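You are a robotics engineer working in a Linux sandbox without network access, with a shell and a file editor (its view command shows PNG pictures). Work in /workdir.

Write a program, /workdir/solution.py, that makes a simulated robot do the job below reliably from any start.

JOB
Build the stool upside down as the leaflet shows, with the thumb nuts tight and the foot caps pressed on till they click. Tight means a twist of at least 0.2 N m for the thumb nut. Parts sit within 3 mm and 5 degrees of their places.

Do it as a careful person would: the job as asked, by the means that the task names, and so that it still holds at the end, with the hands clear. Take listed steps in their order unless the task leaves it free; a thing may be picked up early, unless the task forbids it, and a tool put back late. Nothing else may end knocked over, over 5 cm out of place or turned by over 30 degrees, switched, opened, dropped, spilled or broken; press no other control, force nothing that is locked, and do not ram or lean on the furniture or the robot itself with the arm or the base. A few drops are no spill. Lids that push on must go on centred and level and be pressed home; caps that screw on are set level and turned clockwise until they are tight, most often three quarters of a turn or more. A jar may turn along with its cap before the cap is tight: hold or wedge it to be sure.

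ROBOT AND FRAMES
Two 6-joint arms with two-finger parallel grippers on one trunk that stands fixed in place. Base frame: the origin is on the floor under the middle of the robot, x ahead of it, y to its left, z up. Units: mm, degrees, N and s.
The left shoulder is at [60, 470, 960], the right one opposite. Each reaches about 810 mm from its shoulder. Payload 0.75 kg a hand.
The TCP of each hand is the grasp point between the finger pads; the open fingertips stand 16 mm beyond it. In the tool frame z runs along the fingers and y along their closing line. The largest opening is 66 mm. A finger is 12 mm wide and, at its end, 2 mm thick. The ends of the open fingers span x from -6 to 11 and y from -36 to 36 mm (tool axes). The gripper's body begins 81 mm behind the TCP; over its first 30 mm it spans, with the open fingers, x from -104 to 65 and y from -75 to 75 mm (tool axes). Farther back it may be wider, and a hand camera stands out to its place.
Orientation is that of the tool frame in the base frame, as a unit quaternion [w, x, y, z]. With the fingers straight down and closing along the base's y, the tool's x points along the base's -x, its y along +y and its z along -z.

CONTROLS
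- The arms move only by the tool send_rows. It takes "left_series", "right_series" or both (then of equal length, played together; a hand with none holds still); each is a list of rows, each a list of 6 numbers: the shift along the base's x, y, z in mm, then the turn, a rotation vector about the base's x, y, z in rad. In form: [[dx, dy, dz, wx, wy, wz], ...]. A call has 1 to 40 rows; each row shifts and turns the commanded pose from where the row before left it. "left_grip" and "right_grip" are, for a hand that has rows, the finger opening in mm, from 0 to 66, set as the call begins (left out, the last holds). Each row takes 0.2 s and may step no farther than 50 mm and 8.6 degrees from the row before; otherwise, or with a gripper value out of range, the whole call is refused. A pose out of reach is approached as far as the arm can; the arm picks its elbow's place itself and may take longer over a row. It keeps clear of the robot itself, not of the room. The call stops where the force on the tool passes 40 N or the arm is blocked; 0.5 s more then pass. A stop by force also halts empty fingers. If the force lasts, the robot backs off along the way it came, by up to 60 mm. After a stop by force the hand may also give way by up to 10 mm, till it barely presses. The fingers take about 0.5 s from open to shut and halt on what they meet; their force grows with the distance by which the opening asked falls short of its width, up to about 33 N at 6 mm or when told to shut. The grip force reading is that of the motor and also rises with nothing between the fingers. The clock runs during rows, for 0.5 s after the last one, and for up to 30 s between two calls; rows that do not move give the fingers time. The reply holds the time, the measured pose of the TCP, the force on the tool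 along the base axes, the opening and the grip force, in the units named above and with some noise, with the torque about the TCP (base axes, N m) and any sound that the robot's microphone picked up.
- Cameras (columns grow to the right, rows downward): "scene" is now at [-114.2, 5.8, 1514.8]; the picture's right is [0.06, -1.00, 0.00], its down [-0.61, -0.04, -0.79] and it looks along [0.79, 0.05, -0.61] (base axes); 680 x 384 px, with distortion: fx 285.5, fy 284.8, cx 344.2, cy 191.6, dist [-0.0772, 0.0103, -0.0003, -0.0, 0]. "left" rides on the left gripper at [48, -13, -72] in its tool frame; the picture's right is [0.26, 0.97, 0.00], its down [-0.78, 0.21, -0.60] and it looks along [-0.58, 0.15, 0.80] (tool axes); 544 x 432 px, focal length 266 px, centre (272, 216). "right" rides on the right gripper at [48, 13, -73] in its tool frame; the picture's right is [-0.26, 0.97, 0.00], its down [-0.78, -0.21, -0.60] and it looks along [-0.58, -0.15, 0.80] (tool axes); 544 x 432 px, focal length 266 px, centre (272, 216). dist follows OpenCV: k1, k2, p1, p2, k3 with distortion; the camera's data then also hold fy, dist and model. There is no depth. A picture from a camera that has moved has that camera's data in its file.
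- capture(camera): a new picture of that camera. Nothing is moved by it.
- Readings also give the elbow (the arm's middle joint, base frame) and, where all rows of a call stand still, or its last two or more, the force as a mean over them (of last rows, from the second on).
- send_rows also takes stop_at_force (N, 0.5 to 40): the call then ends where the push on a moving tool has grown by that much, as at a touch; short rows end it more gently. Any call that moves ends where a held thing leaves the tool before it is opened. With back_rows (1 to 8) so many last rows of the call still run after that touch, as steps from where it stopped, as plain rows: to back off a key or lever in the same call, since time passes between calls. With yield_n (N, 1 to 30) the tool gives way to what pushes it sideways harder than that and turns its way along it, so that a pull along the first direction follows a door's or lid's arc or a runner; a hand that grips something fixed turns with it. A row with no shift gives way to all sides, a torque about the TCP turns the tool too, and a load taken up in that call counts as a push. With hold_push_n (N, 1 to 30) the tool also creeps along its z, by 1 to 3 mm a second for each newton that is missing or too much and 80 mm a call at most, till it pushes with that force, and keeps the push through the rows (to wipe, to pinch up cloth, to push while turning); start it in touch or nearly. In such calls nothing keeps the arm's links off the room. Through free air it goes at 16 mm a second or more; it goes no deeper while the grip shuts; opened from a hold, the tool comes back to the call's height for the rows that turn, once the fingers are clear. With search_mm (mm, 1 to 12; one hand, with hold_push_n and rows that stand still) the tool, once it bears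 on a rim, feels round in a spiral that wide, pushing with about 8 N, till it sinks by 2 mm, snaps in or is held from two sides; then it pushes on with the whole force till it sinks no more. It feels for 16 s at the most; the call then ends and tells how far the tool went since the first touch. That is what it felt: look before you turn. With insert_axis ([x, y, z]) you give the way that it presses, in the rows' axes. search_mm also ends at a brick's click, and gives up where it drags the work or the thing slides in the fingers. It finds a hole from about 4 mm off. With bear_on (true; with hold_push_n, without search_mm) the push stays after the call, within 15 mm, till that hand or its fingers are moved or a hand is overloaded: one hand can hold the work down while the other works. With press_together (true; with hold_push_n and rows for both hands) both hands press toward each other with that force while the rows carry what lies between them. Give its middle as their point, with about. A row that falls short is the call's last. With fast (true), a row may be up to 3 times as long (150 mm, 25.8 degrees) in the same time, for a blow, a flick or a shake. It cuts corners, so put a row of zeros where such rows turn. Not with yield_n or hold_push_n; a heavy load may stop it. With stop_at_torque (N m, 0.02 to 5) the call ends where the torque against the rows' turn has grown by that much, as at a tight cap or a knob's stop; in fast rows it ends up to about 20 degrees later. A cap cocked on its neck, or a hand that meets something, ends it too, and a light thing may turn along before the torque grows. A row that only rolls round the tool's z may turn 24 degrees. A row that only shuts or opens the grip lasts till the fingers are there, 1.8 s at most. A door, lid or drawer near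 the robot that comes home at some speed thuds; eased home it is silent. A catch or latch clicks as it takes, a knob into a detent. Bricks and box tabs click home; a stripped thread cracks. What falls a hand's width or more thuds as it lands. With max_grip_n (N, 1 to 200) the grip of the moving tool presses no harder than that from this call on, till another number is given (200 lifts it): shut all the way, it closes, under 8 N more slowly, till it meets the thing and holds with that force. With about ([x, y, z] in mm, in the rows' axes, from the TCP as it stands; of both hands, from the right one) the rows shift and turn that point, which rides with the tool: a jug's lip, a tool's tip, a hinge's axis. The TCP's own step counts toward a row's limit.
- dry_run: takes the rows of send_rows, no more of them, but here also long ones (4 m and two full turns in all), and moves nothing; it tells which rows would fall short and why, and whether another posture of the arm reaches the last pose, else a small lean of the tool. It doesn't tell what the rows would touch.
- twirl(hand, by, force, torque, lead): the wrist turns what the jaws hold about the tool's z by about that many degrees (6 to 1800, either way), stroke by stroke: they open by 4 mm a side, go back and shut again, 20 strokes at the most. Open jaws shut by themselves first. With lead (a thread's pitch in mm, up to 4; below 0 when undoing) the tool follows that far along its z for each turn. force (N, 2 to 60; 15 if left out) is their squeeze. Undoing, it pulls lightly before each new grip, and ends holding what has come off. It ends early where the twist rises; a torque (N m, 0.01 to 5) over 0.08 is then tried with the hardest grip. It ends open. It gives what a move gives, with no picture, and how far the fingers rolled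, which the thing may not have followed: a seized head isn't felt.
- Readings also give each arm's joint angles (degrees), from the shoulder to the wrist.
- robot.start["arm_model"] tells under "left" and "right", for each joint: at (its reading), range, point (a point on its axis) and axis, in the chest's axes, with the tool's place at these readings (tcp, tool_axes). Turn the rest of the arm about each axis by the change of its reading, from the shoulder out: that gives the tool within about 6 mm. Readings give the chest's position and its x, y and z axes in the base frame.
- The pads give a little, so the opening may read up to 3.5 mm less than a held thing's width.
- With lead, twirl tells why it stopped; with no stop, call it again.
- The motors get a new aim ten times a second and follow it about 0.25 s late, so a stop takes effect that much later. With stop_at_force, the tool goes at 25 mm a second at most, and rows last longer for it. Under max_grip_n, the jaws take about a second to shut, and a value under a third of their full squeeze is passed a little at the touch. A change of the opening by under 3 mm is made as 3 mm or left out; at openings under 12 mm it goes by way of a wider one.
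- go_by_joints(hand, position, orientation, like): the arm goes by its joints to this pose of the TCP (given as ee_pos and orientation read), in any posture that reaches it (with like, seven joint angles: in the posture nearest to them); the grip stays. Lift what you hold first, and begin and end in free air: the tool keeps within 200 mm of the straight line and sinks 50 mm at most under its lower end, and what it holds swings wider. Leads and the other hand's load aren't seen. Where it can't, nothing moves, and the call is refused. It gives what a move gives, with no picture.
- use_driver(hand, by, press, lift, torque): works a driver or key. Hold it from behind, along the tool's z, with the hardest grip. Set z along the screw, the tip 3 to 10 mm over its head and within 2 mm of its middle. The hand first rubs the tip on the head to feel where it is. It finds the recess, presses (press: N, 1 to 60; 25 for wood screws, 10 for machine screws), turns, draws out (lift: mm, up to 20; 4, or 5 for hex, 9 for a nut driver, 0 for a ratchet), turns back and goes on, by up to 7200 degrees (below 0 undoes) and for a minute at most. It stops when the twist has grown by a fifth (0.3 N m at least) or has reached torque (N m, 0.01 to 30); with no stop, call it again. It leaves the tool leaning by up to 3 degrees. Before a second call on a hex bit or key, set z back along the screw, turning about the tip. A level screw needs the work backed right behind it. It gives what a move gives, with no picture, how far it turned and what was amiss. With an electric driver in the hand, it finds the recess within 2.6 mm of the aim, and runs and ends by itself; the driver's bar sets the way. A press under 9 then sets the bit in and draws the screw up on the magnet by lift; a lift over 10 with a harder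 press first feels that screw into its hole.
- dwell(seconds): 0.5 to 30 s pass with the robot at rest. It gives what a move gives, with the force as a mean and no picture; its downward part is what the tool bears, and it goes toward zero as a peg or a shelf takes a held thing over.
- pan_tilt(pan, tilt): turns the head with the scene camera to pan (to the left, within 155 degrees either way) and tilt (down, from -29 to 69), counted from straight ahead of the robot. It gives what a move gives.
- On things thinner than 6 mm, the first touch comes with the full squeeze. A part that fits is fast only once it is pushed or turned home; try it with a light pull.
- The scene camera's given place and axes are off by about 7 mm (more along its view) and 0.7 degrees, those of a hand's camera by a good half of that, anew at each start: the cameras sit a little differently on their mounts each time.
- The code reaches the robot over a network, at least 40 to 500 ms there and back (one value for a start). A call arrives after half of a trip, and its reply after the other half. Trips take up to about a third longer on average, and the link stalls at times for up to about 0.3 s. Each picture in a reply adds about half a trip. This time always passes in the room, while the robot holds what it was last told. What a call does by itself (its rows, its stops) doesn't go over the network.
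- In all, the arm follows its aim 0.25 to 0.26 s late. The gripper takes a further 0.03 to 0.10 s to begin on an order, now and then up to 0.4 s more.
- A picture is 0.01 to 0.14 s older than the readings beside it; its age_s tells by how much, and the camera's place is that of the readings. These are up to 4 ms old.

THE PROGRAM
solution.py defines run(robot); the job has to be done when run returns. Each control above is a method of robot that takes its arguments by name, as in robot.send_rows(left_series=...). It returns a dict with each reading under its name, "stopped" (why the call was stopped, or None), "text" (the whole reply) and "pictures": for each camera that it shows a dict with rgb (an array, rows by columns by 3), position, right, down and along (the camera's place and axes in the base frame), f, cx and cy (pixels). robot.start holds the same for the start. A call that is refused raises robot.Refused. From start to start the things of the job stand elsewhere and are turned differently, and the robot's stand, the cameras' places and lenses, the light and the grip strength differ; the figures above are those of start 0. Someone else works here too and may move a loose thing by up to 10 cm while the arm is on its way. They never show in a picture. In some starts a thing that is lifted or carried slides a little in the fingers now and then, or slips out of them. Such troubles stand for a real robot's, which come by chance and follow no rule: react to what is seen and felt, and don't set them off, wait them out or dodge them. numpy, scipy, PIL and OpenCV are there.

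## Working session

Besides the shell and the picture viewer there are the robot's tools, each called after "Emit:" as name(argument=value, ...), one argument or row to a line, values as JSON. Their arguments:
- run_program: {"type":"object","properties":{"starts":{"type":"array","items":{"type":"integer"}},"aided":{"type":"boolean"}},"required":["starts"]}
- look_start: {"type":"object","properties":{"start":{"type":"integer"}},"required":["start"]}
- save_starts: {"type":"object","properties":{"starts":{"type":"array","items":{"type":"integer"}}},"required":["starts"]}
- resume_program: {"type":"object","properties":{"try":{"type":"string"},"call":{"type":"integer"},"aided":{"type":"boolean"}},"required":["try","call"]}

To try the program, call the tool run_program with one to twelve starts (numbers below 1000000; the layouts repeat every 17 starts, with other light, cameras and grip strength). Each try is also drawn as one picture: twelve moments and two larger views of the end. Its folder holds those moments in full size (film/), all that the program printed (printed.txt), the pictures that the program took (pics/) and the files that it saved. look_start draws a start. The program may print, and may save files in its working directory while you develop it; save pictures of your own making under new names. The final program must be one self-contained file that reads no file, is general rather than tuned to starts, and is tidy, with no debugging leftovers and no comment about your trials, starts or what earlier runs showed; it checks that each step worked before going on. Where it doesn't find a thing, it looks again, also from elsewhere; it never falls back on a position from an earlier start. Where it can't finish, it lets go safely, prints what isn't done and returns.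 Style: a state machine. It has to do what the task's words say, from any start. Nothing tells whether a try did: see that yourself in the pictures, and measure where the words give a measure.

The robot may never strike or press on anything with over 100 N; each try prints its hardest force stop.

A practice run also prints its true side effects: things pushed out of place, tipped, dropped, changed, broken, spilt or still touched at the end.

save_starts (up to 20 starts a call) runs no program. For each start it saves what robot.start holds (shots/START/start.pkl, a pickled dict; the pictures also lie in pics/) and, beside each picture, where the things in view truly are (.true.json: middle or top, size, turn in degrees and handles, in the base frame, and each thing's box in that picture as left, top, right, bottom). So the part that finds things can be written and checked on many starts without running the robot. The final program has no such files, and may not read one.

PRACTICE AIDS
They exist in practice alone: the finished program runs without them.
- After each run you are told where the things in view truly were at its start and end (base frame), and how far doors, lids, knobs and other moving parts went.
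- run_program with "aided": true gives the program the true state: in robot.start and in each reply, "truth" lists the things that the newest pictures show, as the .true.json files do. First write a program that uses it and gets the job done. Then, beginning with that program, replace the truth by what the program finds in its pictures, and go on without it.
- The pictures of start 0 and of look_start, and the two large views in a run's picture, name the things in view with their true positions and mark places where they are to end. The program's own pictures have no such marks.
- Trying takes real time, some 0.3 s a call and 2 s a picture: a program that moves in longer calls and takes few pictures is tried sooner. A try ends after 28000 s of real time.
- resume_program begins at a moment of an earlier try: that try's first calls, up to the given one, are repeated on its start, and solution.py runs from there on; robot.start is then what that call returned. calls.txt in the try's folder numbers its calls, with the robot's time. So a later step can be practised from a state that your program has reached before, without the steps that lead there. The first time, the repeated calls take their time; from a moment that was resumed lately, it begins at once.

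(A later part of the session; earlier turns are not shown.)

```bash
cd /workdir; cat src/h_world.py src/f_belief.py src/f_find.py
```

```text
# ---------------------------------------------------------------- the things on the table

STOCK = {SEAT: 1, RACK: 1, LEG: 4, STRAP: 2, NUT: 4, CAP: 4, WASHER: 4}
WORK_AREA = np.array([215.0, 950, -720, 720])
RESTING, ASKEW = spread((5, 5, 0.15), 0.1, 4), spread((5, 5, 4), 5, 5)


def overlap(area, centre, reach):
    return np.clip(np.repeat(centre[:2], 2) + reach * np.array([-1, 1, -1, 1]), np.repeat(area[::2], 2), np.repeat(area[1::2], 2))


class World:
    """Keeps track of the things from picture to picture."""

    def __init__(self):
        self.belief = Belief()
        self.table = Thing(Pose(None, (0, 0, TABLE_Z)))
        self.belief.add(self.table, spread((0, 0, 3), 0))
        self.things, self.fallen, self.outline, self.grain = [], [], None, 0.0

    @property
    def seat(self):
        return next(iter(self.of(SEAT)), None)

    def of(self, kind):
        return [t for t in self.things if t.kind is kind]

    def short_of(self):
        return [kind for kind, count in STOCK.items() if sum(t.kind is kind for t in self.things + self.fallen) < count]

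    def add(self, kind, place, sigmas):
        thing = Thing(place, None, kind)
        self.belief.add(thing, np.zeros(6))
        self.things.append(thing)
        self.lay(thing, place, sigmas)
        return thing

    def lay(self, thing, place, sigmas):
        bearer = self.seat if thing.kind is not SEAT and self.over_seat(place(thing.kind.middle)) else self.table
        self.belief.hand_over(thing, bearer, bearer.place.inv * place, sigmas)

    def forget(self, thing):
        self.things = [t for t in self.things if t is not thing and t.bearer is not thing]

    def lose(self, thing):
        """Notes that the thing lies somewhere about its last place, any way up."""
        self.forget(thing)
        thing.bearer, thing.pose = None, thing.place
        if thing.kind.stances:
            self.fallen.append(thing)

    def over_seat(self, points):
        return self.seat is not None and abs(self.seat.place.inv(points)[..., :2]).max(-1) < SEAT_HALF

    def inside_table(self, points):
        """How far these points lie within the table's edge."""
        return -np.max(points[..., :2] @ self.outline[:, :2].T + self.outline[:, 2], -1)

    def lies_flat(self, thing):
        """Whether it lies on a surface, not on a peg."""
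        return (thing.bearer is not self.table or thing.pose.t[2] < PEG_TOP / 2) and not thing.tipped

    def level(self, point):
        """The height of the table or the seat below this point."""
        return self.table.place.t[2] + SEAT_TOP * self.over_seat(point)

    def ground(self, kind, point):
        """How high above the table a thing of this kind lies at this point."""
        if kind is not SEAT and self.over_seat(point):
            return SEAT_TOP
        if kind is WASHER and any(np.all(abs(t.place.inv(point)[:2]) < (100, 18)) for t in self.of(RACK)):
            return PEG_TOP
        if kind is STRAP and (len(self.of(REST)) < 2 or any(np.linalg.norm((t.place.t - point)[:2]) < 35 for t in self.of(REST))):
            return REST_TOP
        return 0.0

    def in_view(self, picture, thing):
        """The share of the thing that nothing hides."""
        points = thing.place(thing.kind.inside)
        shown = picture.shows(picture.project(points))
        for other in self.things:
            if other is not thing:
                for part in other.shape[:4]:
                    if isinstance(part, Solid):
                        shown &= ~part.hides(other.place.inv(points), other.place.inv(picture.pose.t))
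        return shown.mean()

    def study(self, picture, camera, reach):
        """Learns from a picture where the things within reach are, and which have gone or come. Returns their support."""
        near = [t for t in self.things if t.shape and np.linalg.norm(t.place.t - picture.pose.t) < reach + 150 * (t.kind is SEAT)]
        near = [t for t in near if picture.shows(picture.project(t.place(t.kind.inside)), -40).any()]
        self._take_bearings(picture, camera, near)
        support = self.belief.fit(picture, camera, near, near)
        parts = [t for t in support if t is self.seat or t.bearer is self.seat and not t.loose]
        if len(parts) > 1 and self.stool_support(support) < 0.45 and self._doubt(camera) < 1.0:
            support.update(self._find_stool(picture, camera, parts, near))
        sure = any(s >= t.kind.least_support for t, s in support.items()) or self._doubt(camera) < 1.0
        if sure:
            anew = [t for t in near if t.loose and not t.tipped and self._review(picture, t, support.get(t))]
            anew += self._discover(picture, reach)
            support.update(self.belief.fit(picture, camera, anew, near + anew))
        if support.get(self.seat, 0) > SEAT.least_support and not any(t.bearer is self.seat for t in self.of(LEG)):
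            self.grain += grain(picture, self.seat.place)
        return support

    def find_in_hand(self, picture, arm, play, support):
        """Looks for a held thing where it may have slid or swung in the fingers. Returns its support."""
        thing, grip = arm.held, arm.place * Pose(None, GRIP)
        up = max([*thing.pose.r.T, *-thing.pose.r.T], key=grip.r[2].dot)
        axes = np.array([up, unit(np.cross(Y, up)), Y])

        def moves(tries):
            return grip * Pose(turn(np.radians(tries[:, 2:] @ axes[1:]))) * Pose(None, tries[:, :2] @ axes[:2]) * grip.inv

        swing = 25 if thing.kind in (LEG, STRAP) else 12
        place = hunt(picture, [thing], moves, (-play[0], -play[1], -4, -swing), (2, play[1], 4, swing)) * thing.place
        place, better, _ = fit_alone(picture, thing.kind, place, spread((2, 0.12, 2), 3), (), grip)
        dbg("  in hand", "%.2f -> %.2f" % (support, better), D((arm.place.inv * place).minus(thing.pose)))  #DBG
        if better < max(support + 0.15, 0.53):
            return support
        self.belief.hand_over(thing, arm, arm.place.inv * place, spread((1, 0.3, 1), 1.5), GRIP)
        return self.belief.fit(picture, arm.camera, [thing], [thing]).get(thing, 0.0)

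    def stool_support(self, support):
        return max((s for t, s in support.items() if t is self.seat or t.bearer is self.seat and not t.loose), default=0.0)

    def _find_stool(self, picture, camera, parts, near):
        """Looks for the stool where it may have been dragged to. Returns the support of the things if it is found."""
        seat, before, middle = self.seat, self.seat.pose, Pose(None, self.seat.place.t)
        move = hunt(picture, parts, lambda tries: middle * Pose(about(2, tries[:, 2]), tries * (1, 1, 0)) * middle.inv, (-22, -22, -6), (22, 22, 6))
        seat.pose = self.table.place.inv * move * seat.place
        self.belief.loosen(seat, spread((1.5, 1.5, 0), 0, 0.7))
        support = self.belief.fit(picture, camera, parts, near, 0.52)
        dbg("  stool", D(seat.pose.minus(before)), " ".join("%s %.2f" % (t.kind.name[:4], s) for t, s in support.items()))  #DBG
        if self.stool_support(support) < 0.52:
            seat.pose = before
            return {}
        return {**support, **self.belief.fit(picture, camera, [t for t in near if t not in parts], near)}

    def _doubt(self, camera):
        """By how many degrees the camera may be turned from where it is thought to look."""
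        rates = camera.rates(camera.place.t, len(self.belief.cov))[3:]
        return math.degrees(np.sqrt(np.trace(rates @ self.belief.cov @ rates.T)))

    def _take_bearings(self, picture, camera, things):
        doubt, marks = self._doubt(camera), [t for t in things if t.kind in (SEAT, LEG, STRAP, RACK) and t.loose]
        if doubt > 1.8 and marks:
            found, likely = coarse_turn(picture, marks, min(2.2 * doubt, 14))
            dbg("  bearings", "%.1f" % doubt, np.degrees(found), likely)  #DBG
            if likely:
                self.belief.observe(camera.rates(camera.place.t, len(self.belief.cov))[3:], found, np.radians([1.0] * 3))
                picture.pose = camera.place

    def _review(self, picture, thing, support):
        """Looks for a thing that the picture does not bear out. Tells whether it was found elsewhere."""
        if thing not in self.things or self.in_view(picture, thing) < (0.25 if thing.kind is SEAT else 0.6):
            return False
        others = [t for t in self.things if t is not thing and t.bearer is not thing and t.kind not in (SEAT, RACK, REST)]
        claim(picture, [t for t in others if t.kind.paint == thing.kind.paint or thing.kind.paint == "wood"])
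        suits = likeness(picture, thing.kind, thing.place) / picture.shows(picture.project(thing.place(thing.kind.inside))).mean()
        claim(picture, others)
        support = support or 0.0
        fair = support >= thing.kind.least_support and (suits > 0.3 or thing.kind is SEAT)
        if fair and (support > 0.5 or thing.kind is SEAT):
            return self._sort_again(picture, thing, others)
        area = overlap(WORK_AREA, thing.place.t, 25 if fair else 130)
        for kind, place, sigmas, better in self._sightings(picture, thing.kind, area, others):
            if better > (support + 0.12) * fair and (kind is thing.kind or np.linalg.norm(place.t - thing.place.t) < 12):
                turned_by = wrap(place.yaw - thing.place.yaw, kind.period) if kind.period else 0
                dbg("  found again", thing.kind.name, thing.place.t, "->", kind.name, place.t, "%.0f" % turned_by, support, "%.2f %.2f" % (suits, better))  #DBG
                thing.kind = kind
                self.lay(thing, Pose.flat(*place.t, thing.place.yaw + turned_by), sigmas)
                return True
        if suits < 0.25 and not fair and thing.kind is not SEAT:
            dbg("  gone", thing.kind.name, thing.place.t, support, "%.2f" % suits)  #DBG
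            self.forget(thing)
        return False

    def _sort_again(self, picture, thing, others):
        """Tells nut from cap anew when this is the clearest view of it yet."""
        clarity = self._clarity(picture, thing.place)
        if thing.kind not in (NUT, CAP) or clarity < 1.1 * thing.clarity or self.in_view(picture, thing) < 1:
            return False
        thing.clarity = clarity
        kind, place, _ = self._nut_or_cap(picture, thing.place, others)
        if kind is thing.kind and (kind is NUT or abs(wrap(place.yaw - thing.place.yaw, 90)) < 8):
            return False
        dbg("  sorted again", thing.kind.name, "->", kind.name, place.t)  #DBG
        thing.kind = kind
        self.lay(thing, place, RESTING)
        return True

    @staticmethod
    def _clarity(picture, place):
        sight = picture.pose.t - place.t
        return picture.f * sight[2] / (sight @ sight)

    @staticmethod
    def _nut_or_cap(picture, place, others):
        screens = [(t.shape, t.place) for t in others if np.linalg.norm(t.place.t - place.t) < 250]
        nut = fit_alone(picture, NUT, place, spread((5, 5, 0), 0), screens)
        caps = [fit_alone(picture, CAP, Pose.flat(*place.t, place.yaw + yaw), spread((5, 5, 0), 0, 15), screens) for yaw in (0, 30, 60)]
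        cap = max(caps, key=lambda fit: fit[2])
        dbg("  nut/cap", place.t, "clar %.2f hole %.2f nut %.2f %.2f cap %.2f %.2f" % (World._clarity(picture, place), hole_depth(picture, nut[0]), *nut[1:], *cap[1:]))  #DBG
        return (NUT, *nut[:2]) if hole_depth(picture, nut[0]) + nut[2] - cap[2] > 0.08 else (CAP, *cap[:2])

    def _sightings(self, picture, kind, area, others):
        """Things of this kind that the picture shows in the area, besides the others: kind, place, spread and support."""
        levels = {0.0, self.ground(kind, np.r_[area[::2], 0]), *(self.ground(kind, t.place.t) for t in self.things)}
        hits = [p for level in levels for p in spot(picture, kind, area, self.table.place.t[2] + level, 0.4 if kind is SEAT else 0.55)[:12]
                if self.ground(kind, p.t) == level and self.inside_table(p(kind.middle)) > 8]
        screens = [(t.shape, t.place) for t in others]
        for place in sorted(hits, key=lambda p: -likeness(picture, kind, p)):
            if likeness(picture, kind, place) < (0.4 if kind is SEAT else 0.55):
                continue
            sort = kind
            if kind in (NUT, CAP):
                sort, place, support = self._nut_or_cap(picture, place, others)
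            else:
                starts = [place * Pose.flat(*kind.middle, yaw) * Pose(None, -kind.middle) for yaw in ((0, 90, 180, 270) if kind is LEG else (0,))]
                place, support, _ = max((fit_alone(picture, kind, p, spread((5, 5, 0), 0, 8), screens) for p in starts), key=lambda fit: fit[2])
            dbg("  sighting", sort.name, place.t, "sup %.2f like %.2f shine %.2f" % (support, likeness(picture, kind, place), shine(picture, kind, place)))  #DBG
            if kind is SEAT or (support > 0.45 and self._shade_suits(picture, kind, place)):
                yield sort, place, ASKEW if kind is not SEAT and self.over_seat(place.t) else RESTING, support

    @staticmethod
    def _shade_suits(picture, kind, place):
        return {"black": shine(picture, kind, place) < -0.15, "steel": shine(picture, kind, place) > -0.2}.get(kind.paint, True)

    def _discover(self, picture, reach):
        """Adds the things that the picture shows and that are still wanting."""
        found, area = [], overlap(WORK_AREA, picture.pose.t, reach)
        for kind in dict.fromkeys(NUT if kind is CAP else kind for kind in self.short_of()):
            if kind in (WASHER, NUT) and picture.pose.t[2] > 1300:
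                continue
            others = [t for t in self.things if t.kind not in (SEAT, RACK, REST)]
            claim(picture, others)
            for sort, place, sigmas, support in self._sightings(picture, kind, area, others):
                if np.linalg.norm(place.t - picture.pose.t) > reach:
                    continue
                thing = self.add(sort, place, sigmas)
                dbg("  new", sort.name, place.t, "%.0f" % place.yaw, "%.2f" % support)  #DBG
                thing.clarity = self._clarity(picture, place)
                if sort is STRAP and len(self.of(REST)) < 2:
                    self.add(REST, place.shifted(-REST_TOP * Z), np.zeros(6))
                found.append(thing)
                others.append(thing)
                claim(picture, others)
                if kind is not NUT and kind not in self.short_of():
                    break
        return found

    def traces(self, picture, kind):
        """Where the picture shows something that may be a fallen part of this kind."""
        claim(picture, [t for t in self.things if t.kind.paint == kind.paint], 2)
        if kind is WASHER:
            for box in SEAT.boxes[1:]:
                picture.cover(picture.claimed, self.seat.place(grid(*box)))
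        level = self.table.place.t[2] + kind.middle[2]
        low, high = blots(picture, kind, level + 3), blots(picture, kind, level + SEAT_TOP + 5)
        points = np.vstack([low[~self.over_seat(low)], high[self.over_seat(high)]])
< truncated lines 264-320 >
...k, block] += (1 - kept ** 2) * np.square(sigmas)

    def loosen(self, thing, sigmas, pivot=None, kept=1.0):
        """Allows for the thing having shifted and turned about a point, both in the frame of what bears it."""
        lever = carried(np.eye(3), np.zeros(3) if pivot is None else thing.pose.t - pivot)
        self.fade(thing.block, 0, kept)
        self.cov[np.ix_(thing.block, thing.block)] += lever @ np.diag(np.square(sigmas)) @ lever.T

    def hand_over(self, thing, bearer, pose, sigmas, pivot=None):
        thing.bearer, thing.pose = bearer, pose
        self.loosen(thing, sigmas, pivot, 0.0)

    def correct(self, change):
        for member in self.members:
            member.correct(change[member.block])

    def observe(self, rates, miss, sigmas):
        """Learns that what changes at these rates is off by so much."""
        lead = self.cov @ rates.T
        gain = np.linalg.solve(rates @ lead + np.diag(np.square(sigmas)), lead.T).T
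        self.cov -= gain @ lead.T
        self.correct(gain @ miss)

    def between(self, thing, camera):
        """How the thing moves in the camera's view with each entry."""
        origin = thing.place.t
        return thing.rates(origin, len(self.cov)) - camera.rates(origin, len(self.cov))

    def blur(self, thing, camera, picture, cov):
        """By how many pixels the thing may be off in the picture."""
        rates = self.between(thing, camera)
        place, local = thing.place, rates @ cov @ rates.T
        points = place(np.vstack([part.starts[::max(len(part.starts) // 6, 1)] for part in thing.shape[:4]]))
        points = points[picture.shows(picture.project(points), -150)]
        worst = 0.0
        for point in points:
            lever = carried(np.eye(3), point - place.t)[:3]
            worst = max(worst, np.sqrt(np.trace(lever @ local @ lever.T) / 2) / max(np.linalg.norm(point - picture.pose.t), 60))
        return worst * picture.f

    def fit(self, picture, camera, things, screens, least=0.0):
        """Fits the things to the picture and learns from those that it bears out. Returns their support."""
        support = {}
        while things:
            total, cov, found = self._converge(picture, camera, things, screens)
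            support.update({t: e.support(picture, t.place) for t, e in found.items() if e.expected >= 12})
            doubted = [t for t in things if t in support and support[t] < max(t.kind.least_support, least)]
            if not doubted:
                self.cov = (cov + cov.T) / 2
                break
            self.correct(-total)
            picture.pose = camera.place
            things = [t for t in things if t not in doubted]
        return support

    def _converge(self, picture, camera, things, screens):
        total, cov = np.zeros(len(self.cov)), self.cov
        widest = {t: 26.0 for t in things}
        for stage in range(7):
            reach = {t: float(np.clip(round(2.5 * self.blur(t, camera, picture, cov) + 1.5), 2 + (stage == 0), widest[t])) for t in things}
            if stage:
                reach = {t: max(reach[t], round(0.35 * widest[t])) for t in things}
            widest = {t: max(2.0, round(0.7 * reach[t])) for t in things}
            found = {}
            for t in things:
                others = [(s.shape, s.place) for s in screens if s is not t]
                found[t] = Edges(picture, t.shape, t.place, reach[t], others)
            used = [t for t in things if found[t].expected >= 12 and len(found[t].points) >= 5]
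            if not used:
                break
            for step in range(3):
                rates = np.vstack([self.between(t, camera) for t in used])
                scales = [reach[t] * (0.4, 0.28, 0.22)[step] for t in used]
                normals, pulls = zip(*(found[t].equations(picture, t.place, s) for t, s in zip(used, scales)))
                normal, lead = linalg.block_diag(*normals), self.cov @ rates.T
                gain = np.linalg.solve(np.eye(len(rates)) + rates @ lead @ normal, lead.T).T
                change = gain @ (normal @ rates @ total - np.concatenate(pulls))
                self.correct(change - total)
                total, picture.pose = change, camera.place
            cov = self.cov - gain @ normal @ lead.T
            if max(reach.values()) <= 2:
                break
        return total, cov, found


class Thing:
    """Something with a pose relative to what bears it: the table, the seat or a hand."""

    def __init__(self, pose, bearer=None, kind=None):
        self.kind, self.pose, self.bearer = kind, pose, bearer
        self.loose, self.clarity, self.troubles = True, 0.0, 0

    @property
    def shape(self):
        return self.kind.shape

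    @property
    def place(self):
        return self.bearer.place * self.pose if self.bearer else self.pose

    @property
    def tipped(self):
        return bool(self.kind.stances) and self.place.lean > 12

    def correct(self, change):
        self.pose = self.pose.nudged(change)

    def rates(self, point, size):
        rates = self.bearer.rates(point, size) if self.bearer else np.zeros((6, size))
        rates[:, self.block] += carried(self.bearer.place.r if self.bearer else np.eye(3), point - self.place.t)
        return rates


# ---------------------------------------------------------------- spotting things in a picture

def tint(picture, paint, points):
    """From 1 where the picture shows this paint at these points to -1 where it shows another; 0 where it can't tell."""
    pixels = picture.project(points)
    shade = read_at(picture.paint[paint], pixels) * (read_at(picture.claimed, pixels) == 0)
    return np.clip(3 * shade - 1, -1, 1) * picture.shows(pixels)


def claim(picture, things, margin=1):
    """Sets aside the pixels that these things account for."""
    picture.claimed[:] = 0
    for thing in things:
        for box in thing.kind.boxes:
            picture.cover(picture.claimed, thing.place(grid(*box)), margin)


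def likeness(picture, kind, pose):
    """How well the colours in the picture suit a thing at this pose, up to 1."""
    return (tint(picture, kind.paint, pose(kind.inside)).mean(-1) - tint(picture, kind.paint, pose(kind.outside)).mean(-1)) / 2


def contrast(picture, kind, near, poses, reach):
    """For each of many poses near one, how well the colour changes across the thing's outline, within so many pixels."""
    total = np.zeros(poses.t.shape[:-1])
    for paint, points, normals in Edges(picture, kind.shape, near, 2, step=5.0).rims:
        pixels = picture.project(poses(points))
        inner, outer = (read_at(picture.shade(paint, reach / 2.5), pixels + side * reach * normals / 2) for side in (-1, 1))
        total += np.sum((inner - outer) * picture.shows(pixels), -1)
    return total


def hunt(picture, things, moves, low, high):
    """Of the moves made from numbers between these bounds, the one after which the things' outlines suit the picture best."""
    dice, found = np.random.default_rng(0), Pose()
    tries = dice.uniform(low, high, (3000, len(low)))
    for reach in (9, 6, 4, 2.5):
        moved = moves(tries)
        best = np.argsort(-sum(contrast(picture, t.kind, found * t.place, moved * t.place, reach) for t in things))[:int(8 * reach)]
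        found = moved[best[0]]
        tries = np.clip(dice.normal(tries[dice.choice(best, 1500)], reach * np.subtract(high, low) / 200), low, high)
    return found


def shine(picture, kind, pose):
    """How much lighter than its surroundings a thing at this pose is, as a logarithm."""
    inside, outside = (np.median(read_at(picture.grey, picture.project(pose(points)))) for points in (kind.inside, kind.outside))
    return math.log(inside / outside)


def spot(picture, kind, area, level, least):
    """Likely poses of upright things of this kind in an area (x0, x1, y0, y1) at this height, the likeliest first."""
    probes = np.vstack([kind.inside, kind.outside])
    weights = np.r_[np.full(len(kind.inside), 0.5 / len(kind.inside)), np.full(len(kind.outside), -0.5 / len(kind.outside))]
    radius = np.linalg.norm(probes[:, :2], axis=1).max()
    step = float(np.clip(radius / 30, 2.5, 5))
    pad = int(radius / step) + 1
    xs, ys = (np.arange(low - pad * step, high + pad * step, step) for low, high in np.reshape(area, (2, 2)))
    floor = np.stack(np.meshgrid(xs, ys, [level], indexing="ij"), -1)[:, :, 0]
    layers = {z: tint(picture, kind.paint, floor + z * Z).astype(np.float32) for z in np.unique(probes[:, 2])}
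    rows, columns = len(xs) - 2 * pad, len(ys) - 2 * pad
    yaws = np.arange(0, kind.period, math.degrees(2 * step / radius)) if radius > 40 else np.zeros(1)
    best, best_yaw = np.full((2, rows, columns), -1, np.float32)
    for yaw in yaws:
        places = np.round(probes @ about(2, yaw).T[:, :2] / step).astype(int) + pad
        total = np.zeros((rows, columns), np.float32)
        for (i, j), z, weight in zip(places, probes[:, 2], weights.tolist()):
            total += weight * layers[z][i:i + rows, j:j + columns]
        best_yaw[total > best] = yaw
        best = np.maximum(best, total)
    found = []
    apart = 1.4 * np.min(np.ptp(kind.corners, axis=0)[:2]) / 2 + 4
    for i, j in sorted(np.argwhere((best == ndimage.maximum_filter(best, 5)) & (best > least)), key=lambda k: -best[tuple(k)]):
        pose = Pose.flat(*floor[i + pad, j + pad], best_yaw[i, j])
        if all(np.linalg.norm(pose.t - other.t) > apart for other in found):
            found.append(pose)
    return found


def fit_alone(picture, kind, pose, sigmas, screens=(), pivot=None):
    """Fits one shape, free by so much in the pivot's frame, to a picture whose camera is known.
    Returns its pose, its support, and how close the fit is."""
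    start, pivot = pose, pivot or Pose(None, pose.t)
    root = np.linalg.inv(carried(pivot.r, pose.t - pivot.t) * np.maximum(sigmas, 1e-5))
    prior = root.T @ root
    for reach in (5, 3, 2, 2):
        edges = Edges(picture, kind.shape, pose, reach, screens, 2.0)
        if edges.expected < 12 or len(edges.points) < 5:
            return pose, 0.0, 0.0
        for scale in (0.5, 0.3):
            normal, pull = edges.equations(picture, pose, reach * scale)
            pose = pose.nudged(-np.linalg.solve(normal + prior, pull + prior @ pose.minus(start)))
    closeness = np.sum(np.sqrt(edges.weight) * np.exp(-(edges.misfit(picture, pose) / (0.6 * edges.slack)) ** 2)) / edges.expected
    return pose, edges.support(picture, pose), closeness


def blots(picture, kind, level):
    """The middles, at this height, of the unclaimed patches of a small thing's paint that are not too large or small for it."""
    mask = (picture.paint[kind.paint] > 0.45) & (picture.claimed == 0) & (picture.blocked == 0)
    _, _, stats, pixels = cv2.connectedComponentsWithStats(cv2.morphologyEx(mask.astype(np.uint8), cv2.MORPH_OPEN, np.ones((2, 2))))
    points = picture.on_level(pixels[1:], level)
    scale = picture.pose.inv(points)[:, 2] / picture.f
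    areas, spans = stats[1:, cv2.CC_STAT_AREA] * scale ** 2, stats[1:, 2:4].max(1) * scale
    return points[(areas > (25 if kind is WASHER else 130)) & (spans > 11) & (spans < 75)]


def centre_of_blot(pictures, kind, near):
    """The point near this one at which all the pictures show an unclaimed patch of the thing's paint."""
    points, score = near + grid(range(-24, 25, 2), range(-24, 25, 2), range(-20, 31, 2)), 0
    for picture in pictures:
        size = picture.f * kind.radius / np.linalg.norm(near - picture.pose.t)
        paint = picture.paint[kind.paint] * (picture.claimed == 0) * (picture.blocked == 0)
        inner, outer = (cv2.GaussianBlur(paint.astype(np.float32), (0, 0), share * size) for share in (0.4, 1.1))
        score += read_at(inner - outer, picture.project(points))
    return points[np.argmax(score)]


def size_up(pictures, kind, centre, screens):
    """The ways in which a small thing may lie about this point, each with how well the pictures bear it out, the best first."""
    tries = []
    for stance in kind.stances:
        place = Pose(stance, centre) * Pose(None, -kind.middle)
        moved = place.shifted(grid(*[range(-4, 5, 2)] * 3))
        score = sum(contrast(picture, kind, place, moved, 4) for picture in pictures)
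        tries.append((score.max(), Pose(stance, moved.t[np.argmax(score)])))
    found = []
    for _, place in sorted(tries, key=lambda option: -option[0])[:40]:
        pivot = Pose(None, place(kind.middle))
        fits = [fit_alone(picture, kind, place, spread(1.2, 4), screens, pivot) for picture in pictures]
        place = place.nudged(np.mean([fit[0].minus(place) for fit in fits], 0))
        found.append((np.mean([fit[2] for fit in fits]), np.mean([fit[1] for fit in fits]), place))
    return sorted(found, key=lambda option: -option[0])


def hole_depth(picture, pose):
    """How much darker the middle of a nut's top is than the face around it."""
    ring, middle = (read_at(picture.paint["dark"], picture.project(pose(along(circle(r), NUT_TOP, 12)))) for r in (8, 1.2))
    return np.percentile(middle, 70) - np.percentile(ring, 75)


def coarse_turn(picture, things, reach):
    """The turn of the camera, of so many degrees at most, after which the colours suit these things best; and if they do."""
    best = np.zeros(3)
    for step in (reach / 5, reach / 20):
        turns = best + np.radians(step) * grid(*[range(-5, 6)] * 3)
        moved = Pose(turn(turns).swapaxes(-1, -2), picture.pose.t) * Pose(None, -picture.pose.t)
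        score = sum(likeness(picture, t.kind, moved * t.place) * len(t.kind.inside) for t in things)
        best = turns[np.argmax(score - 150 * np.sum(turns ** 2, 1))]
    return best, score.max() > 30


def table_outline(picture):
    """The lines that bound the green table top, each as its outward normal and offset."""
    green = ((picture.paint["green"] > 0.5) & ~picture.bluish & (picture.grey > 0.3 * picture.level)).astype(np.uint8)
    _, labels, stats, _ = cv2.connectedComponentsWithStats(cv2.morphologyEx(green, cv2.MORPH_OPEN, np.ones((5, 5))))
    areas = stats[1:, cv2.CC_STAT_AREA]
    pixels = np.argwhere(np.isin(labels, 1 + np.flatnonzero(areas > 0.3 * areas.max())))[:, ::-1]
    hull = cv2.convexHull(pixels.astype(np.int32))[:, 0]
    return spatial.ConvexHull(picture.on_level(hull, TABLE_Z)[:, :2]).equations


def grain(picture, seat):
    """Above zero where the wood's grain runs along the seat's x, below where it runs along its y."""
    marks = np.arange(-120.0, 121, 3)
    pixels = picture.project(seat(grid(marks, marks, [SEAT_TOP]))).reshape(len(marks), -1, 2)
    shade = cv2.GaussianBlur(read_at(picture.paint["dark"], pixels), (0, 0), 0.8)
    shown = ndimage.binary_erosion(picture.shows(pixels), iterations=3)
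    if shown.sum() < 1000:
        return 0.0
    along_x, along_y = (np.median(abs(slope[shown])) for slope in np.gradient(shade))
    return np.log(along_y / along_x) * shown.mean()
```

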